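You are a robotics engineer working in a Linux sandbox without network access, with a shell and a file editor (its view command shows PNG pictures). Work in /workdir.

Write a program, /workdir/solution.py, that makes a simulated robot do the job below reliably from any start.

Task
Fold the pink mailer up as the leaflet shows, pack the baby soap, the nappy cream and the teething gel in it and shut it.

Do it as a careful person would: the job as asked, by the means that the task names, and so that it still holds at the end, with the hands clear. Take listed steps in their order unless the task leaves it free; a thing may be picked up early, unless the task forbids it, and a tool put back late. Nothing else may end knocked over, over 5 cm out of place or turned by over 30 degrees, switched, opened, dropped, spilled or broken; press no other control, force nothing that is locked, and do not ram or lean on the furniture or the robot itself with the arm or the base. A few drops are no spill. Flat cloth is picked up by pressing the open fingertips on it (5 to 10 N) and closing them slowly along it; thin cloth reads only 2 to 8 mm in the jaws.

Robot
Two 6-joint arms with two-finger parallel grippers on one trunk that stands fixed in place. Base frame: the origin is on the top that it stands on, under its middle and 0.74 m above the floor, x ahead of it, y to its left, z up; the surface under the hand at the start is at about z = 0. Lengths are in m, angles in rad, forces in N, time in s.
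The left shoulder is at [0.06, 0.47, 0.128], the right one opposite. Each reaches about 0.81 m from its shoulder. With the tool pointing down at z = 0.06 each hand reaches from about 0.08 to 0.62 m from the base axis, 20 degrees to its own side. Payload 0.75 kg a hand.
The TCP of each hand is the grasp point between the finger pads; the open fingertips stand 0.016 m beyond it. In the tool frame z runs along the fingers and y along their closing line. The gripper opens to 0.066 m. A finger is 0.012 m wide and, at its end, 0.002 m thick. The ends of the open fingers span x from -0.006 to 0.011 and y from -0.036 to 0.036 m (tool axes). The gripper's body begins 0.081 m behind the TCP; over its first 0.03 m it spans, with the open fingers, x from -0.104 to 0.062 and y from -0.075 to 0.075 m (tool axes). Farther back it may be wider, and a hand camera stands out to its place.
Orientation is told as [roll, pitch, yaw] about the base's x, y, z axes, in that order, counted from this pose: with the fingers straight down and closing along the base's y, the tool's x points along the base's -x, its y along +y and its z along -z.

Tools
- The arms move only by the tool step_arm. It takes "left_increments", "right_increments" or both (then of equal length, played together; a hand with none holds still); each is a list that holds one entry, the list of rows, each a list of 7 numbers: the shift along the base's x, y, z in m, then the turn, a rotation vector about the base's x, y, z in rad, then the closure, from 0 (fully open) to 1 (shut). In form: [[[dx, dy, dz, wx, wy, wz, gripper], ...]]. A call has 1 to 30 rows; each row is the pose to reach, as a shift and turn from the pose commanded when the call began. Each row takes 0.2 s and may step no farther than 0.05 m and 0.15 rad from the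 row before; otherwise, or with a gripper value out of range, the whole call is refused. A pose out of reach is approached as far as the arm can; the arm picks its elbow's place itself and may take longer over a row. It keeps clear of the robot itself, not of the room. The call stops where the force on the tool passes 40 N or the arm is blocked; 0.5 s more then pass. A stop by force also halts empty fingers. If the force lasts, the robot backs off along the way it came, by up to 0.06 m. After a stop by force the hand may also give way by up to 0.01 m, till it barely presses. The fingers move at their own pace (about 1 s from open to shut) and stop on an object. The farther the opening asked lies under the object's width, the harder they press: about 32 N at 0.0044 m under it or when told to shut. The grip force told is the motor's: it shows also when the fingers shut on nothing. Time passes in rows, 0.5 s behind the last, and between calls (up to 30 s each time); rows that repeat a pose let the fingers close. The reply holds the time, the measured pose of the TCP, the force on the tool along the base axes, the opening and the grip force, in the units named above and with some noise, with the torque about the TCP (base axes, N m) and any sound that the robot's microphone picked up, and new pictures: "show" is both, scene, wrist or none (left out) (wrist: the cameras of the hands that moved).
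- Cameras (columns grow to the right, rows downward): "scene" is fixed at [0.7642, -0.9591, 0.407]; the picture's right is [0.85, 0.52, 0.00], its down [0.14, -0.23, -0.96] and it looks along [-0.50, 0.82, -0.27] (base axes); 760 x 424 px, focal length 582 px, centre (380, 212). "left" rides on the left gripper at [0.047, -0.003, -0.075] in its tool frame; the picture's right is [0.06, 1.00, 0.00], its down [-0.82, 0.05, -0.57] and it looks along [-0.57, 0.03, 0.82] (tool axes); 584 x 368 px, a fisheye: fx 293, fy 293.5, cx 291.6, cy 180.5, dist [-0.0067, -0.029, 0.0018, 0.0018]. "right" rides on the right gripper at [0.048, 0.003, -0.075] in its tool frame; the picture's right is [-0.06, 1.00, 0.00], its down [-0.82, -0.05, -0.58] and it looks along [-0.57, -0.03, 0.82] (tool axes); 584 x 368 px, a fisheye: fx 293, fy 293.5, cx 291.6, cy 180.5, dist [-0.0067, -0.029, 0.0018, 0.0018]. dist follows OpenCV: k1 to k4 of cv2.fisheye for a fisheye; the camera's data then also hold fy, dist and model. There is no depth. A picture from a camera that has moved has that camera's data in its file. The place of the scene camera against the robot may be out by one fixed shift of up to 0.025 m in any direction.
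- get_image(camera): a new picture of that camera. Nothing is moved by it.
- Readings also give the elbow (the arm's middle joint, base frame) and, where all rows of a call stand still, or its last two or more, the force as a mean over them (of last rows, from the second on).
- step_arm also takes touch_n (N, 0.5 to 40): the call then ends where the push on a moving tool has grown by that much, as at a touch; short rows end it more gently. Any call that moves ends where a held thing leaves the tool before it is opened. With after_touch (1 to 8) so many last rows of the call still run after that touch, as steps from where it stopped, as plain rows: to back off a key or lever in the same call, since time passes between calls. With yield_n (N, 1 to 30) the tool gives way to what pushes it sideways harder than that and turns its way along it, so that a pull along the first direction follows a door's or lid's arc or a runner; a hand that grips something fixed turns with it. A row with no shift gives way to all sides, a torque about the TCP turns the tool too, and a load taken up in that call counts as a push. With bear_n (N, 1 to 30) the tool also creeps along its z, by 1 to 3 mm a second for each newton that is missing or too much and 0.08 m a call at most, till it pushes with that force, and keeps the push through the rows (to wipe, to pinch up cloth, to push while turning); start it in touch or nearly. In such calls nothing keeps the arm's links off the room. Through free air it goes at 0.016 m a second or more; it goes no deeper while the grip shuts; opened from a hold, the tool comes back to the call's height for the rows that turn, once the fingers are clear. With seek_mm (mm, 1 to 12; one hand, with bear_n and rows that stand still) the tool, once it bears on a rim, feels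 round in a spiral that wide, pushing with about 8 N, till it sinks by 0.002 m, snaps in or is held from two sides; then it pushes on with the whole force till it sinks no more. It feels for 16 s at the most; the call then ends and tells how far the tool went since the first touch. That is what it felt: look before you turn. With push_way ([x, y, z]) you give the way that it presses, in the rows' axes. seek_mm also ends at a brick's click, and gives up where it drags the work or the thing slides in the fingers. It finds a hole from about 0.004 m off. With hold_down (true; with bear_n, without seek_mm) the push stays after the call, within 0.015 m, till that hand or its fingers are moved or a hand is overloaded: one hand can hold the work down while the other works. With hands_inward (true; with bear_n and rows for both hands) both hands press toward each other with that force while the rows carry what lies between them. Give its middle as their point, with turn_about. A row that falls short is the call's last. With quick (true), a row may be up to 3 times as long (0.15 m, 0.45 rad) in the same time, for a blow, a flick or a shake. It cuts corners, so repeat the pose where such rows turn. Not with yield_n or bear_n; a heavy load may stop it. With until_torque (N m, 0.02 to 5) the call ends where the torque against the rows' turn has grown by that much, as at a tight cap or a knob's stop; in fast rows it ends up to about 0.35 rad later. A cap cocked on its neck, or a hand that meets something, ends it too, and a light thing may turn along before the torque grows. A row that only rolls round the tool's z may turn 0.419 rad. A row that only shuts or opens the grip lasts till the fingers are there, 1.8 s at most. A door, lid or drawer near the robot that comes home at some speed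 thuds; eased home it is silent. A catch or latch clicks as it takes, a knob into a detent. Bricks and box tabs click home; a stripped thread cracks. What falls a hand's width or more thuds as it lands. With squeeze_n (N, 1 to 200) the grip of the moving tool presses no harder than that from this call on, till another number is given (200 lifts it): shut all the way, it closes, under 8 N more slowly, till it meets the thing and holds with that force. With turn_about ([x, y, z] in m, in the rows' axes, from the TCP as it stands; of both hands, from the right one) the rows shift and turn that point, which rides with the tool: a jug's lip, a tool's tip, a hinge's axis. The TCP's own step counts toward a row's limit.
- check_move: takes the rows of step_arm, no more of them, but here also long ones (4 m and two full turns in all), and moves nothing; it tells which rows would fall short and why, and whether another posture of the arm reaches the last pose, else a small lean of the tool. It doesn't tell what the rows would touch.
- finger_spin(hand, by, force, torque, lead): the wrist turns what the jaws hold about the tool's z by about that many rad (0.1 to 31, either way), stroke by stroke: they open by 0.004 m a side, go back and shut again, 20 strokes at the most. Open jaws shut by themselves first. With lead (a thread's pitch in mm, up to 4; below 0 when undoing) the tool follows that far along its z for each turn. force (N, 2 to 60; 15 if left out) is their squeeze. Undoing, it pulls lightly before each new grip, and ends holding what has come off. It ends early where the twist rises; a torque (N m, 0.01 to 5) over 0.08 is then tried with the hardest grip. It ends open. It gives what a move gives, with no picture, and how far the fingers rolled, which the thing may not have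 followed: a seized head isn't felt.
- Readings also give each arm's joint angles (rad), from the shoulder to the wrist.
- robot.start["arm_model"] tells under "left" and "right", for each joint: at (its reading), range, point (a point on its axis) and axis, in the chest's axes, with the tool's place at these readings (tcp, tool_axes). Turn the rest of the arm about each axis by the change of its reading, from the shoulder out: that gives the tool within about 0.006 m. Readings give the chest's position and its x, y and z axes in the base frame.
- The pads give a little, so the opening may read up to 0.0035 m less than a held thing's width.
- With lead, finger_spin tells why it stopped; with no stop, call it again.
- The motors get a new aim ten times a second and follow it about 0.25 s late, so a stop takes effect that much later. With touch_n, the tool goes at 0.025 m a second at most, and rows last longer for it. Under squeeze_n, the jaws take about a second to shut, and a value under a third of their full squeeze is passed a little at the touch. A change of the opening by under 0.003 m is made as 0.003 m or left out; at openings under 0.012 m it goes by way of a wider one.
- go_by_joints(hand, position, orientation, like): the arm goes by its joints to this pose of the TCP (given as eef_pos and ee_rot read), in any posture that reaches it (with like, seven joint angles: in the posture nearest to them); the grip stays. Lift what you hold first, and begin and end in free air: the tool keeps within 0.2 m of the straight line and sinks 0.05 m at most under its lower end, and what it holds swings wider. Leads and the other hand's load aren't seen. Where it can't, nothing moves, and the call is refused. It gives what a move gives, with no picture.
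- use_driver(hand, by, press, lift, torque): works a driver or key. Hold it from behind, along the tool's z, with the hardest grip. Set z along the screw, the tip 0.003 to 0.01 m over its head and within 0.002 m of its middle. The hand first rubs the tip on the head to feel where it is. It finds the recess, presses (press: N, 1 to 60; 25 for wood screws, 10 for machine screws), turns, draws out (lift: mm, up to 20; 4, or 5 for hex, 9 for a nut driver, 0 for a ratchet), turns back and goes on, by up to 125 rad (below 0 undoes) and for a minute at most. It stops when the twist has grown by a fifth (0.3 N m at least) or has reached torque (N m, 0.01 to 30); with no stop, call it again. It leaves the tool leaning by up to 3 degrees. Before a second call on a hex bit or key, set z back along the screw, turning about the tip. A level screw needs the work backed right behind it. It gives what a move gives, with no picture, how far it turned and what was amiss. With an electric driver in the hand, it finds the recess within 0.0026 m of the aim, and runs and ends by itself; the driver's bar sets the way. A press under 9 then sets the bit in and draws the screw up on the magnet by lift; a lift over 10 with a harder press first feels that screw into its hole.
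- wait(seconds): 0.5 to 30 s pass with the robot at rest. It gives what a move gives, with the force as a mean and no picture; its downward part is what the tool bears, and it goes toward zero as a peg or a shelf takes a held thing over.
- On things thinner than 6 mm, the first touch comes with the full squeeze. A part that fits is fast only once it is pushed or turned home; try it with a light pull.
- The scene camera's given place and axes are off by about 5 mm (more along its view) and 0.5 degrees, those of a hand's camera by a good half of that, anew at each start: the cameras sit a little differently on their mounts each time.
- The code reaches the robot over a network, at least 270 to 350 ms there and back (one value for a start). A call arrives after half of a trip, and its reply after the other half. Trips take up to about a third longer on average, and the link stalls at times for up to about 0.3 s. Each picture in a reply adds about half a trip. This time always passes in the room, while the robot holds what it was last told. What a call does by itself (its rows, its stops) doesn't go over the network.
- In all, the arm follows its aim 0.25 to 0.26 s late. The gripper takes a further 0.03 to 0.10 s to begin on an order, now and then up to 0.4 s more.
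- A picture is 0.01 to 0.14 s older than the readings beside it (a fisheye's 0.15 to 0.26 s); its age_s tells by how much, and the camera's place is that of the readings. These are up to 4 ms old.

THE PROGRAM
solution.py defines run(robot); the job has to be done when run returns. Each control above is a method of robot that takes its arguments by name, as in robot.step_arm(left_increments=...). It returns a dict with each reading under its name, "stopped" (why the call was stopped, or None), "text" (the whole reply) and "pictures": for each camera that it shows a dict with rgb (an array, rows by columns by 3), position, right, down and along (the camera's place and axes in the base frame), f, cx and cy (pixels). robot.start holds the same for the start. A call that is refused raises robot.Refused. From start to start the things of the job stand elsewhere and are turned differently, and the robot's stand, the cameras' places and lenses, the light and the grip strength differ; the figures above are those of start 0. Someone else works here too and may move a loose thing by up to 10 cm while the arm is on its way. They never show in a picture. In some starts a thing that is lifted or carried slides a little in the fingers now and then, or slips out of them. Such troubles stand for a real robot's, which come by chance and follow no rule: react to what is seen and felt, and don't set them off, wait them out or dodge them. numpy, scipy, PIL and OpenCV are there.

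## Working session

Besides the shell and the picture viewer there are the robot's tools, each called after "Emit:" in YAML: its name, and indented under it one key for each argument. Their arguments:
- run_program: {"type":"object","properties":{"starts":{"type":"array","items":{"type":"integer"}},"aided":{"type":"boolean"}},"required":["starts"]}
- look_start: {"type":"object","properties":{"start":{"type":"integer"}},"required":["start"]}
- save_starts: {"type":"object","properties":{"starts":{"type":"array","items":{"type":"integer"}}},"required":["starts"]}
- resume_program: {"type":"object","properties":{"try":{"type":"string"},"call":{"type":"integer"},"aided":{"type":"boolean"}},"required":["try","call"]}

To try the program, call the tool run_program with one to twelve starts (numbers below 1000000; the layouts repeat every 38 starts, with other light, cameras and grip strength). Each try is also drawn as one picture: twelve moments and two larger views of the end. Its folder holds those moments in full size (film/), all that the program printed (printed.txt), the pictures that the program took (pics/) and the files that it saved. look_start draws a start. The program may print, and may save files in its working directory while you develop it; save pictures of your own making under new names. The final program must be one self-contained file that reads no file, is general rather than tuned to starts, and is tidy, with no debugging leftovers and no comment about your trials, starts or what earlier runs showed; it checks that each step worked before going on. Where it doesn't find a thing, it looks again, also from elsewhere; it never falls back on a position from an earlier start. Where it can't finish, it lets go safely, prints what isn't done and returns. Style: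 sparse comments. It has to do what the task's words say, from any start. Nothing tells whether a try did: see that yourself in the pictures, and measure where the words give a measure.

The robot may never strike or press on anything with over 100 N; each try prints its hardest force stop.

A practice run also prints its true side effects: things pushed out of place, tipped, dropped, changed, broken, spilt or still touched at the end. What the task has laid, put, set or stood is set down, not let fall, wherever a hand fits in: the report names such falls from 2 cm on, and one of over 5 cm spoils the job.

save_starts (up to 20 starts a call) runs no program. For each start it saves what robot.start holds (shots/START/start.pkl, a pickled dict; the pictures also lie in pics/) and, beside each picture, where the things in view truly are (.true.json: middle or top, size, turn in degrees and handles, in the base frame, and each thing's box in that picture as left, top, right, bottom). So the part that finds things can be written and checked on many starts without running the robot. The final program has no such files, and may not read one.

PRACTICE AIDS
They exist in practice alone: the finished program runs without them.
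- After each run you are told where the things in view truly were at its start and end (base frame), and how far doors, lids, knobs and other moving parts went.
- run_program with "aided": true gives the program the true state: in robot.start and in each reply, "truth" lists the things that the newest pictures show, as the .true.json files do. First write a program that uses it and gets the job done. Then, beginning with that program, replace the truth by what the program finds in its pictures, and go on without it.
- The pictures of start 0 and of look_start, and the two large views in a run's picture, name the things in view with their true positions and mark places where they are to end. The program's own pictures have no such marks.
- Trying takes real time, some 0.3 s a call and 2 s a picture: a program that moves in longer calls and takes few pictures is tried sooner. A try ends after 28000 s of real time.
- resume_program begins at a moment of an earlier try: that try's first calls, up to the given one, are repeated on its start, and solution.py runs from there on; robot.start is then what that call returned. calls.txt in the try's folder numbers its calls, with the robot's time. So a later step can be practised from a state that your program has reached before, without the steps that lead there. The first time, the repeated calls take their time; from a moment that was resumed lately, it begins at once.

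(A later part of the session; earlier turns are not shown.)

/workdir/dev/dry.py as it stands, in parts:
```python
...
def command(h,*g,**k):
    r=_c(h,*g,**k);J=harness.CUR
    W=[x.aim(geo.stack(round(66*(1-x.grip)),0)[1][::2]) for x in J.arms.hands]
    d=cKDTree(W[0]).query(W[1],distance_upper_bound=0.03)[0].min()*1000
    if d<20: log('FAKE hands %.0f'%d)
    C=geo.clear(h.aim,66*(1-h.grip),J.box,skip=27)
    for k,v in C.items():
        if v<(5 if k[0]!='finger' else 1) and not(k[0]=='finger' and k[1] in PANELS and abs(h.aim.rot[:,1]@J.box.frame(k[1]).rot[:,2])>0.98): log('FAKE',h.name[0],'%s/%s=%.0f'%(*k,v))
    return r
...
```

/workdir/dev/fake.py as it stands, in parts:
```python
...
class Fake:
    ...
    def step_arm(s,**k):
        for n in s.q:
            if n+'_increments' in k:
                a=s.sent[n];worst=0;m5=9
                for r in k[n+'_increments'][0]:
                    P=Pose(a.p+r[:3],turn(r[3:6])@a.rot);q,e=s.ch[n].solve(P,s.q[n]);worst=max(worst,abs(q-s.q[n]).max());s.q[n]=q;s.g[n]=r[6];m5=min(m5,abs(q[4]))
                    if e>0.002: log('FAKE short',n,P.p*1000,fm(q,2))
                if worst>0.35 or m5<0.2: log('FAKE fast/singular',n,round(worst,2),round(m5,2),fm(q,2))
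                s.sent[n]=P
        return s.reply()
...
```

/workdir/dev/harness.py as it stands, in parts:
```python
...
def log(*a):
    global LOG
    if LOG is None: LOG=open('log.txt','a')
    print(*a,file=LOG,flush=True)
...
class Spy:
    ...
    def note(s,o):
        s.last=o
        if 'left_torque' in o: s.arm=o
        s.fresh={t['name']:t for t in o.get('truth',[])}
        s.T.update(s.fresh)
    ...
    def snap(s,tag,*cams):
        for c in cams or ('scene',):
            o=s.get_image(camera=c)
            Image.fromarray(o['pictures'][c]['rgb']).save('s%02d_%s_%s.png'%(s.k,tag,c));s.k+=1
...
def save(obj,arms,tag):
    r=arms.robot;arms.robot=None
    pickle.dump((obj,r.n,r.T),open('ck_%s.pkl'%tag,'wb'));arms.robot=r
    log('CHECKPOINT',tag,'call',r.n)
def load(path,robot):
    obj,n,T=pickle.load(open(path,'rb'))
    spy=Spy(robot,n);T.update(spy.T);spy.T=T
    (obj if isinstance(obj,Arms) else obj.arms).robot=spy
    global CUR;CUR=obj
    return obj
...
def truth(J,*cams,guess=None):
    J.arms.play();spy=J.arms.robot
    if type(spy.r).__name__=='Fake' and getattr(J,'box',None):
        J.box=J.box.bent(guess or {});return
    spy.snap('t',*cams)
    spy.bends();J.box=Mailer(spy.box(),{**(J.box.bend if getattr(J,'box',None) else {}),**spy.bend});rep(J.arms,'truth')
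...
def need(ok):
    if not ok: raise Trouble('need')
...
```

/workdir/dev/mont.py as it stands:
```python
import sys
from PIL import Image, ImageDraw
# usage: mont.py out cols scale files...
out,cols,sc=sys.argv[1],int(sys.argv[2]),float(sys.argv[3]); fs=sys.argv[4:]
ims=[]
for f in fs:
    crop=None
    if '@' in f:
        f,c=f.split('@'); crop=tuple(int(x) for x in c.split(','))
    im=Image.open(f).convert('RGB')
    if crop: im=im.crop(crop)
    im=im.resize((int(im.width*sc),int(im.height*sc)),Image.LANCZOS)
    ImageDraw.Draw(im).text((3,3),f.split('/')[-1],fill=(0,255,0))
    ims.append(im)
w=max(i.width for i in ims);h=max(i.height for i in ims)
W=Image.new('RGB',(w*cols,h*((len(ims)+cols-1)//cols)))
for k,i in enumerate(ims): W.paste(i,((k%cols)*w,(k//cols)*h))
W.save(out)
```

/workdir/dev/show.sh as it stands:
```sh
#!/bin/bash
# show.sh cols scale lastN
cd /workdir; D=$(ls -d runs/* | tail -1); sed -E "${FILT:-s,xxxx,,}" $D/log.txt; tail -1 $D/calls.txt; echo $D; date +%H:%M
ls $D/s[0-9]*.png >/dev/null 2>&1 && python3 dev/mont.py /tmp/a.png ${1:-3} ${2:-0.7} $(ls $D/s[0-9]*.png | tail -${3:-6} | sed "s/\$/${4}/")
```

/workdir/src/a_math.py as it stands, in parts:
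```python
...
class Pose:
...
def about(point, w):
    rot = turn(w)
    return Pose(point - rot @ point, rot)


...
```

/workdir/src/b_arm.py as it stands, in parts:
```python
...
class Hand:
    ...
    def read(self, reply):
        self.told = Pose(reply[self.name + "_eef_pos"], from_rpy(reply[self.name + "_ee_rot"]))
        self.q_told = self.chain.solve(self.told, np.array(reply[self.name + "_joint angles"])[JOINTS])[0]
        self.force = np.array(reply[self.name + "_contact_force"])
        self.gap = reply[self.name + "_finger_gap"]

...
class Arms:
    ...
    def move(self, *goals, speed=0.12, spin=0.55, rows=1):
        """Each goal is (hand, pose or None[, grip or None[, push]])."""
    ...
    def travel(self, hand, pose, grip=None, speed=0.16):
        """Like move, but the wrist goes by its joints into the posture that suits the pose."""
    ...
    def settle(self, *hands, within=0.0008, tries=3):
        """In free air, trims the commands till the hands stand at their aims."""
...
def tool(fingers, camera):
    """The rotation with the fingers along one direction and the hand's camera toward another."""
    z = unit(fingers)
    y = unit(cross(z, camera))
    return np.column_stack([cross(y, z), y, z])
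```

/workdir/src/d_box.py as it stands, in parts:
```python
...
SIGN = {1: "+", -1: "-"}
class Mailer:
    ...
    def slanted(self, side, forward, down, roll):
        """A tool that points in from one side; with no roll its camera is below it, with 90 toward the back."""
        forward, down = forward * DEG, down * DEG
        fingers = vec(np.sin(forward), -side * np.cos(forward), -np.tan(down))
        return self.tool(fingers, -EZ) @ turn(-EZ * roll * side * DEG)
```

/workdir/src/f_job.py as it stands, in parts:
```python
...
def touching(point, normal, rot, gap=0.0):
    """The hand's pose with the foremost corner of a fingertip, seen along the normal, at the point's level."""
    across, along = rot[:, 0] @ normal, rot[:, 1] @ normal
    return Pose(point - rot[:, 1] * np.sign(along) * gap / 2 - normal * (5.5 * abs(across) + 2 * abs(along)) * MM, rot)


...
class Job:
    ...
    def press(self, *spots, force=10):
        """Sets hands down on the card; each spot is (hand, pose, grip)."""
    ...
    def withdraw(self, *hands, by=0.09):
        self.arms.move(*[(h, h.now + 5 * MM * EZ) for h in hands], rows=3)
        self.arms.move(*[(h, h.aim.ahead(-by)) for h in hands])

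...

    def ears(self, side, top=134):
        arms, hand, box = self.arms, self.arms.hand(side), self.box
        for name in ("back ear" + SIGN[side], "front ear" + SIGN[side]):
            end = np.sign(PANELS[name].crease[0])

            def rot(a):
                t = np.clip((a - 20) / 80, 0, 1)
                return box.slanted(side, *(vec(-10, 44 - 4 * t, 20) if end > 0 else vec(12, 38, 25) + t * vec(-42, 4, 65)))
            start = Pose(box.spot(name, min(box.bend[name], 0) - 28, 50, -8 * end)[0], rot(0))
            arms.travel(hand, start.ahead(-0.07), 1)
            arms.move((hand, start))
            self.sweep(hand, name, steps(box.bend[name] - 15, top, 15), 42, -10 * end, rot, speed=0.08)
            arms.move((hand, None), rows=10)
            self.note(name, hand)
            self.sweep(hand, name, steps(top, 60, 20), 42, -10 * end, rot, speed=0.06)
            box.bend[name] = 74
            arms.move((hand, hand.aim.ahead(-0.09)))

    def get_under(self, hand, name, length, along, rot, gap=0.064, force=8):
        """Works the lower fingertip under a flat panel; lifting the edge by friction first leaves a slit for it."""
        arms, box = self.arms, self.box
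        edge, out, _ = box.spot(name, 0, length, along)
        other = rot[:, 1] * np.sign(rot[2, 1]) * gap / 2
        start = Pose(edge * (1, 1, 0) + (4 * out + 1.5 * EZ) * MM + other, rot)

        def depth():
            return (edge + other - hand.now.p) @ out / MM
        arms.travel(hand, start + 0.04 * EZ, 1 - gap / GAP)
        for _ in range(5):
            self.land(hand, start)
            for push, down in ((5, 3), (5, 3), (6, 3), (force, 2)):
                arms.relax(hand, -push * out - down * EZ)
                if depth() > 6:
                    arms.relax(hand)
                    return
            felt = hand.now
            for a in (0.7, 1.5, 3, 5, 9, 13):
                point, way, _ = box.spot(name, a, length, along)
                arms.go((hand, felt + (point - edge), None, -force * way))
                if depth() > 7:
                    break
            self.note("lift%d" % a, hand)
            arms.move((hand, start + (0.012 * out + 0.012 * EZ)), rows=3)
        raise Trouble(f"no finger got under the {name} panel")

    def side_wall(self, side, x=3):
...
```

```bash
cd /workdir && FILT='s/ [bf]e\+=[0-9]+//g' bash dev/show.sh 2 0.9 4 @60,60,560,400
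```

```text
[199] truth box(304,-92,2) y12.7 B=87 F=81
[221] lift13 r@(3,-206,44) e(0.3,0.3,-0.8) F(0,-7,-1) g65.9 | box(304,-91,2) y12.6 B=87 be-=72 F=81 fe-=76 i-=6 t-=6
[234] under r@(-3,-195,30) e(0.0,0.1,0.0) F(-1,1,-1) g65.9 | box(304,-91,2) y12.6 B=87 be-=72 F=81 fe-=76 o-=3
[235] w r@(-2,-168,40) e(-3.2,-0.1,-2.4) F(2,0,-2) g65.9 | box(305,-90,2) y12.9 B=87 be-=72 F=81 fe-=76 i-=5 o-=10 t-=5
[236] w r@(1,-139,78) e(0.0,-1.9,-0.5) F(-1,-1,-2) g65.9 | box(305,-90,2) y12.9 B=82 be-=76 F=81 fe-=76 i-=3 lid=-3 o-=41 t-=4
[237] lifted r@(3,-87,102) e(1.7,-1.9,-0.3) F(1,-1,-2) g65.9 | box(305,-90,2) y12.9 B=79 be-=89 F=79 fe-=89 o-=88 t-=4
[238] back r@(1,-222,46) e(0.1,1.1,0.1) F(1,0,1) g50.4 | box(305,-90,2) y12.9 B=78 F=79 fe-=76 o-=41
CHECKPOINT back call 238
[239] up r@(3,-117,75) e(2.1,-1.1,-0.7) F(-1,-1,-2) g50.2 | box(305,-90,2) y12.9 B=78 be-=89 F=78 fe-=89 o-=88 t-=3
[240] up r@(5,-104,74) e(4.0,-4.2,-0.5) F(-2,-3,0) g50.2 | box(305,-90,2) y12.9 B=78 be-=93 F=78 fe-=93 i-=8 o-=91 t-=11
[241] up r@(5,-95,73) e(4.0,-6.1,-0.4) F(-2,-4,0) g50.2 | box(305,-90,2) y12.9 B=78 be-=106 F=78 fe-=107 i-=12 lid=-3 o-=94 t-=16
[243] roll r@(6,-88,71) e(4.7,-4.1,1.5) F(0,-2,0) g50.2 | box(305,-90,2) y12.9 B=78 be-=105 F=78 fe-=108 i-=12 lid=-3 o-=94 t-=34
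[244] roll r@(6,-84,67) e(4.8,-2.9,2.2) F(0,-2,1) g47.2 | box(305,-90,2) y12.9 B=77 be-=104 F=78 fe-=106 i-=12 o-=93 t-=52
[245] roll r@(6,-82,60) e(4.6,-2.2,1.3) F(-2,-2,4) g47.2 | box(305,-90,2) y12.9 B=77 be-=105 F=78 fe-=106 i-=22 o-=93 t-=63
[246] roll r@(5,-80,52) e(3.9,-0.4,2.3) F(-2,-3,3) g44.3 | box(305,-90,2) y12.9 B=77 be-=104 F=78 fe-=105 i-=47 o-=93 t-=62
[247] roll r@(4,-83,39) e(3.0,0.3,2.5) F(-2,-2,4) g32.6 | box(305,-90,2) y12.9 B=77 be-=97 F=78 fe-=97 i-=84 o-=92 t-=54
[248] roll r@(5,-88,34) e(3.7,1.3,7.4) F(1,0,16) g23.8 | box(305,-90,2) y12.9 B=77 be-=92 F=78 fe-=92 i-=106 o-=90 t-=48
[250] squeeze r@(5,-92,32) e(3.7,4.1,9.7) F(1,1,14) g17.3 | box(305,-90,2) y12.9 B=78 be-=89 F=79 fe-=89 i-=115 o-=90 t-=49
[252] open r@(4,-91,32) e(2.7,5.4,9.8) F(-1,2,2) g36.2 | box(305,-90,2) y12.9 B=79 be-=89 F=80 fe-=89 i-=103 o-=89 t-=47
[254] truth box(305,-90,2) y12.9 B=81 be-=79 F=80 fe-=79 i-=66 lid=-3 o-=52 t-=32
CHECKPOINT side call 254
254 443.7 s get_image
runs/038_start19
10:56
```

View /tmp/a.png

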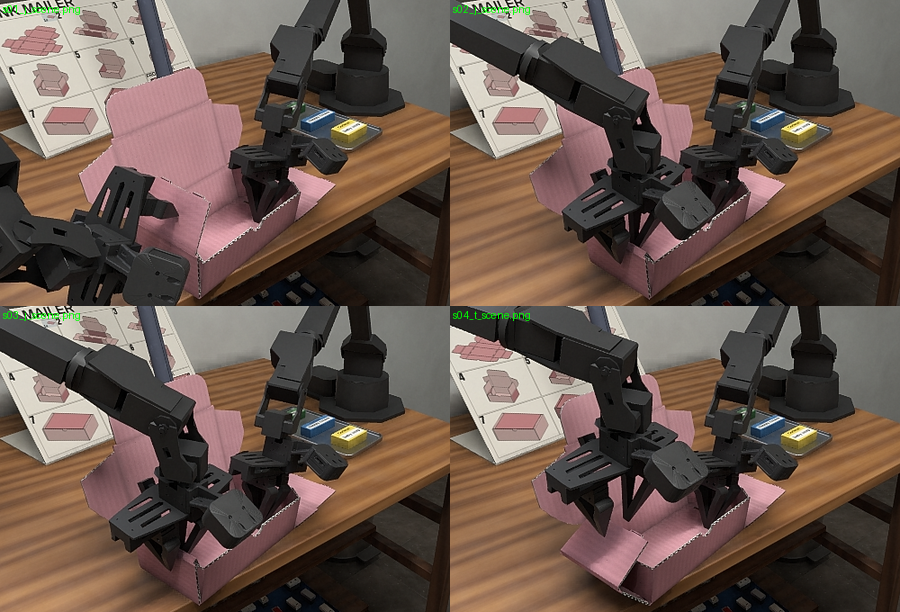

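```bash
cd /workdir && python3 - <<'E'
s=open('src/f_job.py').read()
a=s.index("    def ears(self");b=s.index("    def get_under(")
s=s[:a]+'''    def ear(self, side, end):
        """Turns an ear in with one finger, squeezes it flat against its wall and leaves that wall upright."""
        arms, hand, box = self.arms, self.arms.hand(side), self.box
        name = ("front ear" if end > 0 else "back ear") + SIGN[side]

        def at(outside, y, gap=36):
            return hand, Pose(box.at(end * (58 + outside - gap / 2), side * y, 42), box.slanted(side, 0, 21, 0)), 1 - gap * MM / GAP
        arms.travel(hand, at(72, 160)[1] + 0.03 * EZ, at(0, 0)[2])
        arms.move(at(72, 125))
        box.bend[name] = 50
        arms.move(at(6, 122), speed=0.08)
        arms.settle(hand)
        box.bend[name] = 130
        arms.move(at(6, 73), speed=0.06)
        self.note("in", hand)
        box.bend[name] = 180
        arms.move(at(-3, 73, 0), rows=8)
        self.note("squeezed", hand)
        arms.move(at(-3, 73), rows=8)
        self.note("opened", hand)
        box.bend[name] = 92
        arms.move(at(-3, 105), speed=0.04)
        arms.move(at(0, 160))
        self.note(name, hand)

'''+s[b:]
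open('src/f_job.py','w').write(s)
E
cat > solution.py <<'E'
import sys; sys.path[:0]=['/workdir/src','/workdir/dev']
from harness import *
@guarded
def run(robot):
    J=load('/workdir/runs/034_start19/ck_walls.pkl',robot);A=J.arms;spy=A.robot;L,R=A.hands
    truth(J)
    J.ear(-1,-1);J.snap()
    J.ear(-1,1)
    truth(J)
    save(J,A,'ears1')
E
python3 dev/dry.py 2>&1 | grep -v '^ \|^[0-9]'; sed -n 1,60p runs/034_start19/solution.py
```

```text
resume 034_start19 152 last: CHECKPOINT ears1 call 170
import sys; sys.path[:0]=['/workdir/src','/workdir/dev']
from harness import *
@guarded
def run(robot):
    J=load('/workdir/runs/018_start19/ck_lidhold.pkl',robot);A=J.arms;spy=A.robot;L,R=A.hands
    truth(J)
    b=J.box;J.withdraw(L);J.press((L,touching(b.at(-150,20,3),-EZ,b.tool((0,-0.5,-1),(0,1,0))),0.3),force=14);truth(J)
    J.front_wall();truth(J,guess={'front':90,'front ear+':-20,'front ear-':-20});b=J.box;save(J,A,'front');need(b.bend['front']>83)
    A.travel(R,Pose(b.at(-100,-170,110),b.tool((0,0.4,-0.9),(-1,0,0))))
    J.pry(R,'wing-',51.4,8,85);truth(J,guess={'wing-':45});b=J.box;need(b.bend['wing-']>35)
    J.withdraw(L)
    J.press((L,touching(b.at(-5,190,3),-EZ,b.tool((0,-0.5,-1),(0,1,0))),0),force=12)
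    truth(J);J.back_wall();truth(J,guess={'back':70});save(J,A,'back')
    J.back_crease();truth(J,guess={'back':90,'back ear+':-20,'back ear-':-20});save(J,A,'walls')
    J.ears(-1);truth(J);b=J.box
    J.press((R,touching(b.at(-10,-190,3),-EZ,b.tool((0,0.4,-1),(0,-1,0))),0),force=12)
    J.withdraw(L)
    J.ears(1);truth(J);b=J.box;need(b.bend['back ear+']>60)
    J.withdraw(R)
    J.press((L,touching(b.at(12,55,3),-EZ,b.tool((0,-0.36,-1),(-1,0,0))),1),force=14)
    truth(J);save(J,A,'ears')
    J.pry(R,'top-',66.7,5,85);truth(J,guess={'inner-':39});need(J.box.bend['inner-']+J.box.bend['top-']>25)
    save(J,A,'pried')
    J.side_wall(-1);truth(J)
    save(J,A,'side')
```

Emit:
resume_program:
  try: "034_start19"
  call: 152
  aided: true

```text
start 19: the program ran to its end; ended at 294 s after 17 calls; force stops 0; side effects: gift box right inner is still touched; picture: runs/039_start19/film.png
truly, at the start (base frame, m): pink mailer middle [0.192, -0.014, 0.002], turned 110.0 degrees; baby soap middle [0.185, 0.296, 0.014], turned 98.0 degrees; pink mailer inside top [0.189, -0.015, 0.003], turned 110.0 degrees; nappy cream middle [0.104, 0.284, 0.014], turned 98.0 degrees; teething gel middle [0.025, 0.273, 0.013], turned 98.0 degrees; pink mailer front wall middle [0.274, 0.016, 0.002], turned to 0.0 degrees (shut 90.0, open 0.0); pink mailer left front ear middle [0.314, -0.097, 0.002], turned to -0.0 degrees (shut 90.0, open 0.0); pink mailer right front ear middle [0.232, 0.128, 0.002], turned to -0.0 degrees (shut 90.0, open 0.0); pink mailer left outer wall middle [0.237, -0.135, 0.002], turned to -0.0 degrees (shut 90.0, open 0.0); pink mailer left wall top middle [0.248, -0.167, 0.002], turned to 0.0 degrees (shut 90.0, open 0.0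); pink mailer right outer wall middle [0.148, 0.107, 0.002], turned to -0.0 degrees (shut 90.0, open 0.0); pink mailer back wall middle [0.111, -0.044, 0.002], turned to -0.0 degrees (shut 90.0, open 0.0); pink mailer left inner wall middle [0.26, -0.198, 0.002], turned to 0.0 degrees (shut 90.0, open 0.0); pink mailer right wall top middle [0.137, 0.139, 0.002], turned to 0.0 degrees (shut 90.0, open 0.0); pink mailer left back ear middle [0.153, -0.156, 0.002], turned to 0.0 degrees (shut 90.0, open 0.0); pink mailer right back ear middle [0.071, 0.069, 0.002], turned to 0.0 degrees (shut 90.0, open 0.0)
truly, at the end (base frame, m): pink mailer middle [0.303, -0.094, 0.002], turned 103.0 degrees; baby soap middle [0.185, 0.296, 0.014], turned 98.0 degrees; pink mailer inside top [0.299, -0.095, 0.003], turned 103.0 degrees; nappy cream middle [0.104, 0.284, 0.014], turned 98.0 degrees; pink mailer right inner wall middle [0.261, 0.098, 0.002], turned to 0.4 degrees (shut 90.0, open 0.0); pink mailer right wall top middle [0.268, 0.065, 0.002], turned to -0.3 degrees (shut 90.0, open 0.0); pink mailer left front ear middle [0.383, -0.199, 0.031], turned to 6.8 degrees (shut 90.0, open 0.0); pink mailer left wall top middle [0.339, -0.253, 0.002], turned to 1.1 degrees (shut 90.0, open 0.0); pink mailer left inner wall middle [0.346, -0.285, 0.003], turned to 1.1 degrees (shut 90.0, open 0.0); pink mailer right outer wall middle [0.275, 0.032, 0.002], turned to -0.0 degrees (shut 90.0, open 0.0); pink mailer left outer wall middle [0.332, -0.22, 0.002], turned to 0.1 degrees (shut 90.0, open 0.0); pink mailer right back ear middle [0.212, 0.006, 0.03], turned to -24.5 degrees (shut 90.0, open 0.0); pink mailer right front ear middle [0.34, 0.036, 0.03], turned to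 -14.9 degrees (shut 90.0, open 0.0); pink mailer left back ear middle [0.275, -0.223, 0.031], turned to 3.3 degrees (shut 90.0, open 0.0); pink mailer left lid wing middle [0.271, -0.213, 0.118], turned to 3.4 degrees (shut 90.0, open 0.0); pink mailer right lid wing middle [0.222, 0.0, 0.118], turned to 0.1 degrees (shut 90.0, open 0.0)
truly, parts that move: pink mailer front wall turns from 90 (shut) to 0 (open) degrees: 0 at the start, 0 to 150.4 on the way, 98 at the end; pink mailer left front ear turns from 90 (shut) to 0 (open) degrees: -0 at the start, -36.4 to 26.8 on the way, 6.8 at the end; pink mailer right front ear turns from 90 (shut) to 0 (open) degrees: -0 at the start, -15 to 0.1 on the way, -14.9 at the end; pink mailer left outer wall turns from 90 (shut) to 0 (open) degrees: -0 at the start, -6.2 to 0.1 on the way, 0.1 at the end; pink mailer left wall top turns from 90 (shut) to 0 (open) degrees: 0 at the start, 0 to 3.3 on the way, 1.1 at the end; pink mailer right outer wall turns from 90 (shut) to 0 (open) degrees: -0 at the start, -0.1 to 1.5 on the way, -0 at the end; pink mailer back wall turns from 90 (shut) to 0 (open) degrees: -0 at the start, -0 to 154.9 on the way, 89.3 at the end; pink mailer left inner wall turns from 90 (shut) to 0 (open) degrees: 0 at the start, 0 to 1.4 on the way, 1.1 at the end
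```

```bash
cd /workdir && FILT='s/ [bf]e\+=-?[0-9]+//g' bash dev/show.sh 3 0.7 3 @60,60,560,400
```

```text
[153] truth box(305,-91,2) y12.9 B=92 be-=-25 F=80
[156] in r@(-65,-73,42) e(3.4,-3.5,-0.3) F(-3,-2,3) g37.0 | box(321,-85,3) y17.5 t1 B=125 be-=8 F=79 o-=-4
[157] squeezed r@(-78,-69,41) e(0.0,0.0,-1.4) F(1,0,-2) g0.0 | box(321,-85,2) y17.5 B=93 be-=3 F=80
[158] opened r@(-71,-66,42) e(-2.5,1.8,0.1) F(-3,-2,0) g36.2 | box(328,-83,4) y19.3 t1 B=115 be-=12 F=82 fe-=-15 o-=-4 w-=3
[159] back ear- r@(-81,-153,43) e(1.1,0.6,1.3) F(-2,0,0) g36.5 | box(328,-83,2) y19.5 B=92 be-=3 F=80 fe-=-15 w-=3
[165] in r@(27,-76,42) e(1.7,-0.7,-0.1) F(-1,-1,1) g36.6 | box(320,-87,2) y17.2 B=89 be-=3 F=108 fe-=7 w-=3
[166] squeezed r@(54,-75,43) e(2.9,-2.7,1.3) F(0,-3,2) g2.7 | box(308,-92,2) y14.1 B=89 be-=3 F=92 fe-=6 w-=3
[167] opened r@(34,-70,41) e(-0.7,1.4,-1.5) F(4,-1,-2) g36.6 | box(307,-92,2) y13.5 B=89 be-=3 F=98 fe-=6 w-=3
[168] front ear- r@(41,-153,42) e(-2.5,4.1,-0.4) F(-2,0,1) g36.5 | box(303,-94,2) y12.7 B=88 be-=3 F=87 fe-=7 w-=3
[169] truth box(303,-94,2) y12.7 B=88 be-=3 F=87 fe-=7 w-=3
CHECKPOINT ears1 call 169
169 293.4 s get_image
runs/039_start19
11:04
```

```bash
cd /workdir && python3 - <<'E'
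s=open('src/f_job.py').read()
a=s.index("        def at(outside, y, gap=36):");b=s.index("        box.bend[name] = 130")
s=s[:a]+'''        def at(outside, y, gap=36, z=42):
            rot = box.slanted(side, 0, np.interp(z, [14, 42], [38, 21]), 0)
            return hand, Pose(box.at(end * (58 + outside - gap / 2), side * y, z), rot), 1 - gap * MM / GAP
        arms.travel(hand, at(72, 170, z=14)[1] + 0.04 * EZ, at(0, 0)[2])
        arms.move(at(72, 132, z=15))
        arms.move(at(36, 137, z=15), speed=0.06)
        box.bend[name] = 50
        arms.move(at(16, 134, z=22), speed=0.06)
        self.note("turned", hand)
        arms.move(at(6, 122, z=28), speed=0.06)
        box.bend[name] = 70
        arms.move(at(6, 110), speed=0.06)
        arms.settle(hand)
        self.note("turned", hand)
'''+s[b:]
open('src/f_job.py','w').write(s)
E
python3 dev/dry.py 2>&1 | grep -v '^ \|^[0-9]'
```

```text
resume 034_start19 152 last: CHECKPOINT ears1 call 172
```

Emit:
resume_program:
  try: "034_start19"
  call: 152
  aided: true

```text
start 19: the program ran to its end; ended at 298 s after 20 calls; force stops 0; side effects: gift box right inner is still touched; picture: runs/040_start19/film.png
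truly, at the start (base frame, m): pink mailer middle [0.192, -0.014, 0.002], turned 110.0 degrees; baby soap middle [0.185, 0.296, 0.014], turned 98.0 degrees; pink mailer inside top [0.189, -0.015, 0.003], turned 110.0 degrees; nappy cream middle [0.104, 0.284, 0.014], turned 98.0 degrees; teething gel middle [0.025, 0.273, 0.013], turned 98.0 degrees; pink mailer front wall middle [0.274, 0.016, 0.002], turned to 0.0 degrees (shut 90.0, open 0.0); pink mailer left front ear middle [0.314, -0.097, 0.002], turned to -0.0 degrees (shut 90.0, open 0.0); pink mailer right front ear middle [0.232, 0.128, 0.002], turned to -0.0 degrees (shut 90.0, open 0.0); pink mailer left outer wall middle [0.237, -0.135, 0.002], turned to -0.0 degrees (shut 90.0, open 0.0); pink mailer left wall top middle [0.248, -0.167, 0.002], turned to 0.0 degrees (shut 90.0, open 0.0); pink mailer right outer wall middle [0.148, 0.107, 0.002], turned to -0.0 degrees (shut 90.0, open 0.0); pink mailer back wall middle [0.111, -0.044, 0.002], turned to -0.0 degrees (shut 90.0, open 0.0); pink mailer left inner wall middle [0.26, -0.198, 0.002], turned to 0.0 degrees (shut 90.0, open 0.0); pink mailer right wall top middle [0.137, 0.139, 0.002], turned to 0.0 degrees (shut 90.0, open 0.0); pink mailer left back ear middle [0.153, -0.156, 0.002], turned to 0.0 degrees (shut 90.0, open 0.0); pink mailer right back ear middle [0.071, 0.069, 0.002], turned to 0.0 degrees (shut 90.0, open 0.0)
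truly, at the end (base frame, m): pink mailer middle [0.303, -0.092, 0.002], turned 102.0 degrees; baby soap middle [0.185, 0.296, 0.014], turned 98.0 degrees; pink mailer inside top [0.299, -0.093, 0.003], turned 102.0 degrees; nappy cream middle [0.104, 0.284, 0.014], turned 98.0 degrees; pink mailer right inner wall middle [0.261, 0.1, 0.002], turned to 0.4 degrees (shut 90.0, open 0.0); pink mailer right wall top middle [0.268, 0.067, 0.002], turned to -0.3 degrees (shut 90.0, open 0.0); pink mailer left wall top middle [0.338, -0.251, 0.002], turned to -0.0 degrees (shut 90.0, open 0.0); pink mailer right outer wall middle [0.275, 0.034, 0.002], turned to -0.0 degrees (shut 90.0, open 0.0); pink mailer left inner wall middle [0.345, -0.283, 0.002], turned to 0.1 degrees (shut 90.0, open 0.0); pink mailer left front ear middle [0.355, -0.176, 0.031], turned to 92.8 degrees (shut 90.0, open 0.0); pink mailer left outer wall middle [0.331, -0.218, 0.002], turned to 0.0 degrees (shut 90.0, open 0.0); pink mailer right back ear middle [0.211, 0.008, 0.03], turned to -24.5 degrees (shut 90.0, open 0.0); pink mailer right front ear middle [0.34, 0.038, 0.031], turned to -14.9 degrees (shut 90.0, open 0.0); pink mailer left back ear middle [0.291, -0.19, 0.032], turned to 92.5 degrees (shut 90.0, open 0.0); pink mailer left lid wing middle [0.266, -0.212, 0.118], turned to -2.4 degrees (shut 90.0, open 0.0); pink mailer right lid wing middle [0.219, 0.002, 0.118], turned to 0.1 degrees (shut 90.0, open 0.0)
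truly, parts that move: pink mailer front wall turns from 90 (shut) to 0 (open) degrees: 0 at the start, 0 to 90.1 on the way, 90.1 at the end; pink mailer left front ear turns from 90 (shut) to 0 (open) degrees: -0 at the start, -14.9 to 172 on the way, 92.8 at the end; pink mailer right front ear turns from 90 (shut) to 0 (open) degrees: -0 at the start, -14.9 to -0 on the way, -14.9 at the end; pink mailer left outer wall turns from 90 (shut) to 0 (open) degrees: -0 at the start, -2 to -0 on the way, 0 at the end; pink mailer left wall top turns from 90 (shut) to 0 (open) degrees: 0 at the start, 0 to 0.2 on the way, -0 at the end; pink mailer right outer wall turns from 90 (shut) to 0 (open) degrees: -0 at the start, -0.1 to 3.4 on the way, -0 at the end; pink mailer back wall turns from 90 (shut) to 0 (open) degrees: -0 at the start, -0 to 90.4 on the way, 90.4 at the end; pink mailer left inner wall turns from 90 (shut) to 0 (open) degrees: 0 at the start, 0 to 0.3 on the way, 0.1 at the end
```

```bash
cd /workdir && FILT='s/ [bf]e\+=-?[0-9]+//g' bash dev/show.sh 3 0.7 3 @60,60,560,400
```

```text
[153] truth box(305,-91,2) y13.0 B=90 be-=-25 F=80 lid=3
[155] turned r@(-59,-132,21) e(-1.8,1.5,-0.7) F(-3,0,1) g34.7 | box(305,-91,2) y13.2 B=96 be-=30 F=80 fe-=-15
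[159] turned r@(-48,-109,42) e(-1.0,0.7,-0.5) F(-1,-2,0) g34.7 | box(306,-90,7) y13.2 t3 B=82 be-=71 F=83 fe-=-15 lid=6 o+=3
[160] in r@(-47,-72,41) e(0.4,0.9,-1.1) F(-2,-2,1) g34.9 | box(306,-90,6) y13.2 t2 B=84 be-=129 F=79
[161] squeezed r@(-56,-71,42) e(-0.1,2.3,0.2) F(3,1,0) g5.3 | box(306,-90,6) y13.2 t2 B=89 be-=172 F=81
[162] opened r@(-42,-70,42) e(-1.2,2.7,-0.4) F(-1,0,1) g36.2 | box(308,-90,2) y13.8 B=90 be-=133 F=80
[163] back ear- r@(-45,-158,41) e(0.3,2.1,-0.7) F(-1,1,-1) g36.2 | box(308,-90,2) y13.8 B=89 be-=92 F=79 fe-=-15
[165] turned r@(60,-132,21) e(1.5,1.7,-0.6) F(4,1,-3) g36.0 | box(304,-91,3) y12.7 t1 B=86 be-=92 F=92 fe-=27 lid=4
[167] turned r@(50,-110,42) e(0.6,-0.1,-0.3) F(2,-2,-2) g36.0 | box(303,-91,8) y12.5 t4 B=82 be-=92 F=87 fe-=67 o+=3
[168] in r@(50,-71,43) e(1.1,1.3,1.0) F(-2,-1,1) g36.2 | box(303,-91,6) y12.5 t3 B=83 be-=92 F=82 fe-=134 o+=3
[169] squeezed r@(54,-70,43) e(-1.2,2.8,1.1) F(-5,-1,2) g5.4 | box(305,-91,4) y13.0 t1 B=86 be-=92 F=89 fe-=172
[170] opened r@(39,-70,43) e(0.5,2.7,0.8) F(3,0,0) g36.2 | box(304,-91,2) y12.9 B=88 be-=92 F=90 fe-=131
[171] front ear- r@(45,-154,44) e(1.1,5.1,1.6) F(-2,1,1) g36.2 | box(303,-92,2) y12.3 B=88 be-=92 F=89 fe-=93
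[172] truth box(303,-92,2) y12.3 B=88 be-=92 F=89 fe-=93
CHECKPOINT ears1 call 172
172 298.2 s get_image
runs/040_start19
11:06
```

```bash
cd /workdir && python3 - <<'E'
s=open('src/f_job.py').read()
a=s.index("        def at(outside, y, gap=36, z=42):");b=s.index("    def get_under(")
s=s[:a]+'''        def at(outside, y, z=41, gap=43):
            rot = box.slanted(side, 0, np.interp(z, [14, 41], [38, 21]), 0)
            return hand, Pose(box.at(end * (58 + outside - gap / 2), side * y, z), rot), 1 - gap * MM / GAP
        arms.travel(hand, at(79, 170, 14)[1] + 0.04 * EZ, at(0, 0)[2])
        arms.move(at(79, 132, 17))
        arms.move(at(43, 137, 17), speed=0.06)
        box.bend[name] = 50
        arms.move(at(23, 134, 19), speed=0.06)
        arms.move(at(9, 120, 22), speed=0.06)
        self.note("turned", hand)
        box.bend[name] = 80
        arms.move(at(12, 100, 30), speed=0.06)
        box.bend[name] = 130
        arms.move(at(12, 73), speed=0.06)
        self.note("in", hand)
        box.bend[name] = 180
        arms.move(at(-1, 73, gap=0), rows=8)
        self.note("squeezed", hand)
        arms.move(at(-2, 73, gap=36), rows=8)
        box.bend[name] = 92
        arms.move(at(-2, 105, gap=36), speed=0.04)
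        arms.move(at(0, 160))
        self.note(name, hand)

'''+s[b:]
open('src/f_job.py','w').write(s)
E
cat > solution.py <<'E'
import sys; sys.path[:0]=['/workdir/src','/workdir/dev']
from harness import *
@guarded
def run(robot):
    J=load('/workdir/runs/040_start19/ck_ears1.pkl',robot);A=J.arms;spy=A.robot;L,R=A.hands
    truth(J);b=J.box
    J.press((R,touching(b.at(-10,-190,3),-EZ,b.tool((0,0.4,-1),(0,-1,0))),0),force=14)
    J.withdraw(L)
    J.ear(1,-1);truth(J);J.ear(1,1);truth(J);b=J.box;need(b.bend['back ear+']>60)
    J.withdraw(R)
    A.move((L,L.aim+0.08*EZ))
    J.press((L,touching(b.at(8,42,3),-EZ,b.tool((-0.15,-0.36,-1),(-1,0,0))),1),force=14)
    truth(J);save(J,A,'ears')
    J.side_wall(-1)
    truth(J)
    save(J,A,'side')
E
python3 dev/dry.py 2>&1 | grep -v '^ \|^[0-9]'
```

```text
[178] turned l@(-4 <- fast/singular left 0.07 0.02 (1.12,0.29,2.28,-0.41,-0.43,0.16);
[183] turned l@(46 <- fast/singular left 0.06 0.02 (0.83,0.17,2.12,1.07,0.23,-1.59);
[208] roll r@(6,-7 <- hands 15;
[209] roll r@(3,-8 <- hands 14;
[211] squeeze r@(4 <- hands 17;
resume 040_start19 172 last: CHECKPOINT side call 214
```

```bash
cd /workdir && python3 - <<'E'
s=open('src/f_job.py').read()
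a=s.index("        def at(outside, y, z=41, gap=43):");b=s.index("        box.bend[name] = 50\n        arms.move(at(23")
s=s[:a]+'''        skew = (0 if side < 0 else -5 if end > 0 else -16) * DEG
        skewed = about(box.at(end * 58, side * 95, 0), EZ * skew)

        def at(outside, y, z=41, gap=43):
            rot = box.slanted(side, 0, np.interp(z, [14, 41], [38, 21]), 0)
            return hand, skewed @ Pose(box.at(end * (58 + outside - gap / 2), side * y, z), rot), 1 - gap * MM / GAP
        arms.travel(hand, at(86, 160, 14)[1] + 0.04 * EZ, at(0, 0)[2])
        arms.move(at(86, 124, 17))
        arms.move(at(43, 137, 17), speed=0.06)
'''+s[b:]
s=s.replace("arms.move(at(-1, 73, gap=0), rows=8)","arms.move(at(-1, 73, gap=6.5 + 22 * abs(skew)), rows=8)")
open('src/f_job.py','w').write(s)
E
python3 dev/dry.py 2>&1 | grep -v '^ \|^[0-9]'
```

```text
[179] in l@(-55,65 <- l finger/wing+=0;
[180] squeezed l@( <- l finger/wing+=0;
[181] back ear+ l@ <- l finger/wing+=0;
[207] roll r@(6,-7 <- hands 15;
[208] roll r@(3,-8 <- hands 14;
[210] squeeze r@(4 <- hands 17;
resume 040_start19 172 last: CHECKPOINT side call 213
```

Emit:
resume_program:
  try: "040_start19"
  call: 172
  aided: true

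```text
start 19: the program ran to its end; ended at 355 s after 26 calls; force stops 0; side effects: gift box left inner is still touched; picture: runs/041_start19/film.png
truly, at the start (base frame, m): pink mailer middle [0.192, -0.014, 0.002], turned 110.0 degrees; baby soap middle [0.185, 0.296, 0.014], turned 98.0 degrees; pink mailer inside top [0.189, -0.015, 0.003], turned 110.0 degrees; nappy cream middle [0.104, 0.284, 0.014], turned 98.0 degrees; teething gel middle [0.025, 0.273, 0.013], turned 98.0 degrees; pink mailer front wall middle [0.274, 0.016, 0.002], turned to 0.0 degrees (shut 90.0, open 0.0); pink mailer left front ear middle [0.314, -0.097, 0.002], turned to -0.0 degrees (shut 90.0, open 0.0); pink mailer right front ear middle [0.232, 0.128, 0.002], turned to -0.0 degrees (shut 90.0, open 0.0); pink mailer left outer wall middle [0.237, -0.135, 0.002], turned to -0.0 degrees (shut 90.0, open 0.0); pink mailer left wall top middle [0.248, -0.167, 0.002], turned to 0.0 degrees (shut 90.0, open 0.0); pink mailer right outer wall middle [0.148, 0.107, 0.002], turned to -0.0 degrees (shut 90.0, open 0.0); pink mailer back wall middle [0.111, -0.044, 0.002], turned to -0.0 degrees (shut 90.0, open 0.0); pink mailer left inner wall middle [0.26, -0.198, 0.002], turned to 0.0 degrees (shut 90.0, open 0.0); pink mailer right wall top middle [0.137, 0.139, 0.002], turned to 0.0 degrees (shut 90.0, open 0.0); pink mailer left back ear middle [0.153, -0.156, 0.002], turned to 0.0 degrees (shut 90.0, open 0.0); pink mailer right back ear middle [0.071, 0.069, 0.002], turned to 0.0 degrees (shut 90.0, open 0.0)
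truly, at the end (base frame, m): pink mailer middle [0.363, -0.098, 0.002], turned 86.0 degrees; baby soap middle [0.185, 0.296, 0.014], turned 98.0 degrees; pink mailer inside top [0.359, -0.098, 0.003], turned 86.0 degrees; nappy cream middle [0.104, 0.284, 0.014], turned 98.0 degrees; teething gel middle [0.025, 0.273, 0.013], turned 98.0 degrees; pink mailer left inner wall middle [0.35, -0.294, 0.002], turned to 0.5 degrees (shut 90.0, open 0.0); pink mailer left wall top middle [0.352, -0.26, 0.002], turned to -0.4 degrees (shut 90.0, open 0.0); pink mailer left outer wall middle [0.355, -0.227, 0.002], turned to -0.0 degrees (shut 90.0, open 0.0); pink mailer right inner wall middle [0.375, 0.098, 0.002], turned to 0.3 degrees (shut 90.0, open 0.0); pink mailer right wall top middle [0.373, 0.065, 0.002], turned to -0.3 degrees (shut 90.0, open 0.0); pink mailer right outer wall middle [0.371, 0.031, 0.002], turned to 0.0 degrees (shut 90.0, open 0.0); pink mailer right front ear middle [0.401, -0.004, 0.031], turned to 88.2 degrees (shut 90.0, open 0.0); pink mailer left back ear middle [0.326, -0.19, 0.03], turned to 92.4 degrees (shut 90.0, open 0.0); pink mailer left front ear middle [0.389, -0.193, 0.031], turned to 92.7 degrees (shut 90.0, open 0.0); pink mailer left lid wing middle [0.301, -0.204, 0.118], turned to -2.4 degrees (shut 90.0, open 0.0); pink mailer right back ear middle [0.297, 0.02, 0.031], turned to -42.7 degrees (shut 90.0, open 0.0)
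truly, parts that move: pink mailer front wall turns from 90 (shut) to 0 (open) degrees: 0 at the start, 0 to 90.1 on the way, 86.6 at the end; pink mailer left front ear turns from 90 (shut) to 0 (open) degrees: -0 at the start, -14.9 to 172 on the way, 92.7 at the end; pink mailer right front ear turns from 90 (shut) to 0 (open) degrees: -0 at the start, -14.9 to 163.1 on the way, 88.2 at the end; pink mailer left outer wall turns from 90 (shut) to 0 (open) degrees: -0 at the start, -2 to 3.4 on the way, -0 at the end; pink mailer left wall top turns from 90 (shut) to 0 (open) degrees: 0 at the start, -0.4 to 1.1 on the way, -0.4 at the end; pink mailer right outer wall turns from 90 (shut) to 0 (open) degrees: -0 at the start, -0.1 to 3.4 on the way, 0 at the end; pink mailer back wall turns from 90 (shut) to 0 (open) degrees: -0 at the start, -0 to 92.4 on the way, 91.9 at the end; pink mailer left inner wall turns from 90 (shut) to 0 (open) degrees: 0 at the start, 0 to 0.7 on the way, 0.5 at the end
```

```bash
cd /workdir && bash dev/show.sh 2 0.9 4 @60,60,560,400
```

```text
[173] truth box(303,-92,2) y12.3 B=88 be+=-24 be-=92 F=89 fe+=-15 fe-=93
[186] press r@(-9,-190,5) e(0.0,0.0,-0.1) F(0,0,17) g63.7 | box(303,-92,2) y12.3 B=88 be+=-24 be-=92 F=89 fe+=-15 fe-=93
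[188] turned l@(-136,101,22) e(-7.8,-2.3,-0.5) F(-4,3,2) g43.8 | box(363,-98,2) y-3.2 B=91 be+=-73 be-=92 F=90 fe-=93
[189] in l@(-137,57,41) e(-2.1,1.1,-0.2) F(-2,2,2) g44.2 | box(365,-99,11) y-3.8 t4 B=92 be+=-112 be-=92 F=88 fe-=93 o-=3
[190] squeezed l@(-137,56,41) e(-0.2,0.1,0.0) F(1,-1,-1) g13.1 | box(365,-99,2) y-3.8 B=92 be+=-56 be-=92 F=90 fe-=93
[191] back ear+ l@(-127,140,41) e(-1.5,-1.6,0.1) F(1,-2,-3) g43.2 | box(366,-99,2) y-4.6 B=91 be+=-43 be-=92 F=89 fe-=93
[192] truth box(366,-99,2) y-4.6 B=91 be+=-43 be-=92 F=89 fe-=93
[193] turned l@(55,125,21) e(4.9,5.2,-0.8) F(4,-1,-3) g43.0 | box(365,-99,3) y-4.1 t1 B=93 be+=-43 be-=92 F=88 fe+=41 fe-=93 lid=-4
[194] in l@(54,79,41) e(5.4,5.5,0.0) F(-3,4,1) g43.2 | box(365,-99,8) y-4.1 t4 B=93 be-=92 F=85 fe+=114 fe-=93 o-=3
[195] squeezed l@(56,74,41) e(1.8,1.5,0.2) F(-2,3,1) g7.8 | box(364,-98,6) y-4.1 t2 B=94 be-=92 F=87 fe+=163 fe-=93 lid=-4
[196] front ear+ l@(47,162,41) e(-0.5,1.4,0.4) F(3,-1,-2) g43.5 | box(363,-98,2) y-3.8 B=92 be+=-43 be-=92 F=91 fe+=88 fe-=93
[197] truth box(363,-98,2) y-3.8 B=92 be+=-43 be-=92 F=91 fe+=88 fe-=93
TROUBLE need
[198] truth box(363,-98,2) y-3.8 B=92 be+=-43 be-=92 F=91 fe+=88 fe-=93
198 354.7 s get_image
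runs/041_start19
11:10
```

View /tmp/a.png

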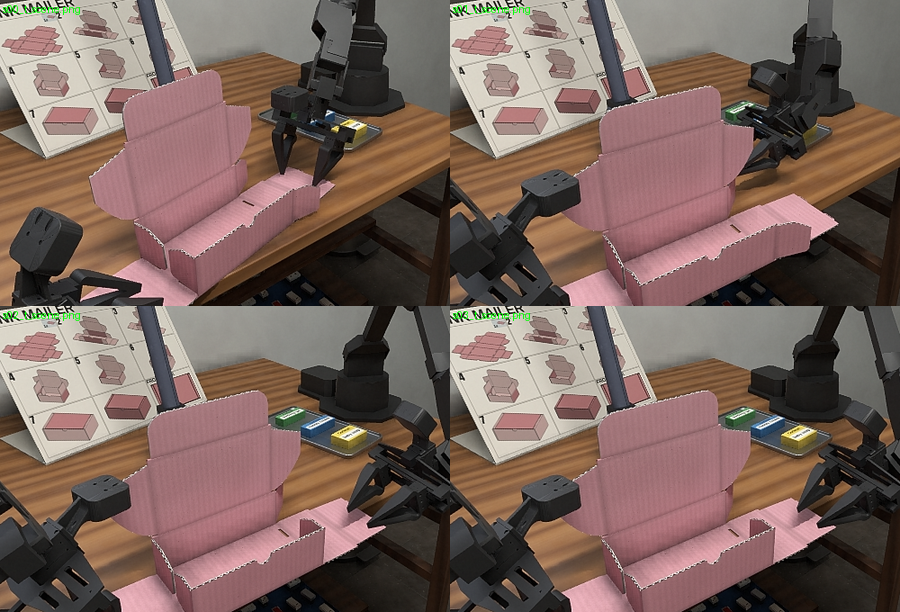

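```bash
cd /workdir && python3 - <<'E'
s=open('src/f_job.py').read()
a=s.index("        skew = (0 if side");b=s.index("    def get_under(")
s=s[:a]+'''        def at(inside, y, z=41, gap=43):
            rot = box.slanted(side, 0, np.interp(z, [14, 41], [38, 21]), 0)
            return hand, Pose(box.at(end * (56.5 - inside + gap / 2), side * (95 + y), z), rot), 1 - gap * MM / GAP
        arms.travel(hand, at(-38, 70, 14)[1] + 0.04 * EZ, at(0, 0)[2])
        for a in np.arange(-55, 46, 10):
            box.bend[name] = max(a + 10, -20)
            arms.move(at(44 * np.sin(a * DEG), 44 * np.cos(a * DEG), 18), speed=0.06)
        self.note("turned", hand)
        box.bend[name] = 80
        arms.move(at(30, 5, 30), speed=0.06)
        box.bend[name] = 130
        arms.move(at(30, -22), speed=0.06)
        self.note("in", hand)
        box.bend[name] = 180
        arms.move(at(2, -22, gap=0), rows=8)
        self.note("squeezed", hand)
        arms.move(at(36, -22, gap=36), rows=8)
        box.bend[name] = 92
        arms.move(at(36, 10, gap=36), speed=0.04)
        arms.move(at(36, 65))
        self.note(name, hand)

'''+s[b:]
open('src/f_job.py','w').write(s)
s=open('dev/fake.py').read()
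s=s.replace("if worst>0.35 or m5<0.2:","if worst>0.35:")
open('dev/fake.py','w').write(s)
s=open('dev/dry.py').read()
s=s.replace("J=harness.CUR\n","J=harness.CUR\n    if len(g)<3 and abs(h.q[4])<0.28: log('FAKE',h.name[0],'q5=%.2f'%abs(h.q[4]))\n")
open('dev/dry.py','w').write(s)
E
python3 dev/dry.py 2>&1 | grep -v '^ \|^[0-9]'
```

```text
[178] turned l@(-4 <- l q5=0.26;
[208] roll r@(6,-7 <- hands 15;
[209] roll r@(3,-8 <- hands 14;
[211] squeeze r@(4 <- hands 17;
resume 040_start19 172 last: CHECKPOINT side call 214
```

Emit:
resume_program:
  try: "040_start19"
  call: 172
  aided: true

```text
start 19: the program ran to its end; ended at 469 s after 102 calls; force stops 0; side effects: gift box is still touched; picture: runs/042_start19/film.png
truly, at the start (base frame, m): pink mailer middle [0.192, -0.014, 0.002], turned 110.0 degrees; baby soap middle [0.185, 0.296, 0.014], turned 98.0 degrees; pink mailer inside top [0.189, -0.015, 0.003], turned 110.0 degrees; nappy cream middle [0.104, 0.284, 0.014], turned 98.0 degrees; teething gel middle [0.025, 0.273, 0.013], turned 98.0 degrees; pink mailer front wall middle [0.274, 0.016, 0.002], turned to 0.0 degrees (shut 90.0, open 0.0); pink mailer left front ear middle [0.314, -0.097, 0.002], turned to -0.0 degrees (shut 90.0, open 0.0); pink mailer right front ear middle [0.232, 0.128, 0.002], turned to -0.0 degrees (shut 90.0, open 0.0); pink mailer left outer wall middle [0.237, -0.135, 0.002], turned to -0.0 degrees (shut 90.0, open 0.0); pink mailer left wall top middle [0.248, -0.167, 0.002], turned to 0.0 degrees (shut 90.0, open 0.0); pink mailer right outer wall middle [0.148, 0.107, 0.002], turned to -0.0 degrees (shut 90.0, open 0.0); pink mailer back wall middle [0.111, -0.044, 0.002],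 turned to -0.0 degrees (shut 90.0, open 0.0); pink mailer left inner wall middle [0.26, -0.198, 0.002], turned to 0.0 degrees (shut 90.0, open 0.0); pink mailer right wall top middle [0.137, 0.139, 0.002], turned to 0.0 degrees (shut 90.0, open 0.0); pink mailer left back ear middle [0.153, -0.156, 0.002], turned to 0.0 degrees (shut 90.0, open 0.0); pink mailer right back ear middle [0.071, 0.069, 0.002], turned to 0.0 degrees (shut 90.0, open 0.0)
truly, at the end (base frame, m): pink mailer middle [0.305, -0.091, 0.002], turned 104.0 degrees; baby soap middle [0.185, 0.296, 0.014], turned 98.0 degrees; pink mailer inside top [0.301, -0.092, 0.003], turned 104.0 degrees; nappy cream middle [0.104, 0.284, 0.014], turned 98.0 degrees; teething gel middle [0.025, 0.273, 0.013], turned 98.0 degrees; pink mailer left inner wall middle [0.331, -0.196, 0.072], turned to 39.2 degrees (shut 90.0, open 0.0); pink mailer right front ear middle [0.314, 0.009, 0.031], turned to 91.6 degrees (shut 90.0, open 0.0); pink mailer right back ear middle [0.251, -0.007, 0.031], turned to 92.0 degrees (shut 90.0, open 0.0); pink mailer left wall top middle [0.337, -0.222, 0.053], turned to 56.3 degrees (shut 90.0, open 0.0); pink mailer front wall middle [0.361, -0.077, 0.032], turned to 88.3 degrees (shut 90.0, open 0.0); pink mailer left lid wing middle [0.272, -0.211, 0.118], turned to -2.3 degrees (shut 90.0, open 0.0); pink mailer left front ear middle [0.359, -0.176, 0.031], turned to 88.7 degrees (shut 90.0, open 0.0); pink mailer right outer wall middle [0.274, 0.035, 0.002], turned to 0.0 degrees (shut 90.0, open 0.0); pink mailer left outer wall middle [0.333, -0.205, 0.026], turned to 51.8 degrees (shut 90.0, open 0.0); pink mailer left back ear middle [0.296, -0.191, 0.031],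 turned to 88.9 degrees (shut 90.0, open 0.0); pink mailer back wall middle [0.249, -0.104, 0.032], turned to 88.5 degrees (shut 90.0, open 0.0)
truly, parts that move: pink mailer front wall turns from 90 (shut) to 0 (open) degrees: 0 at the start, 0 to 89 on the way, 88.3 at the end; pink mailer left front ear turns from 90 (shut) to 0 (open) degrees: -0 at the start, -0 to 92.8 on the way, 88.7 at the end; pink mailer right front ear turns from 90 (shut) to 0 (open) degrees: -0 at the start, -14.9 to 172 on the way, 91.6 at the end; pink mailer left outer wall turns from 90 (shut) to 0 (open) degrees: -0 at the start, -0.1 to 90.5 on the way, 51.8 at the end; pink mailer left wall top turns from 90 (shut) to 0 (open) degrees: 0 at the start, -0.5 to 99.3 on the way, 56.3 at the end; pink mailer right outer wall turns from 90 (shut) to 0 (open) degrees: -0 at the start, -1.2 to 0.1 on the way, 0 at the end; pink mailer back wall turns from 90 (shut) to 0 (open) degrees: -0 at the start, -0 to 89.8 on the way, 88.5 at the end; pink mailer left inner wall turns from 90 (shut) to 0 (open) degrees: 0 at the start, 0 to 72.8 on the way, 39.2 at the end
```

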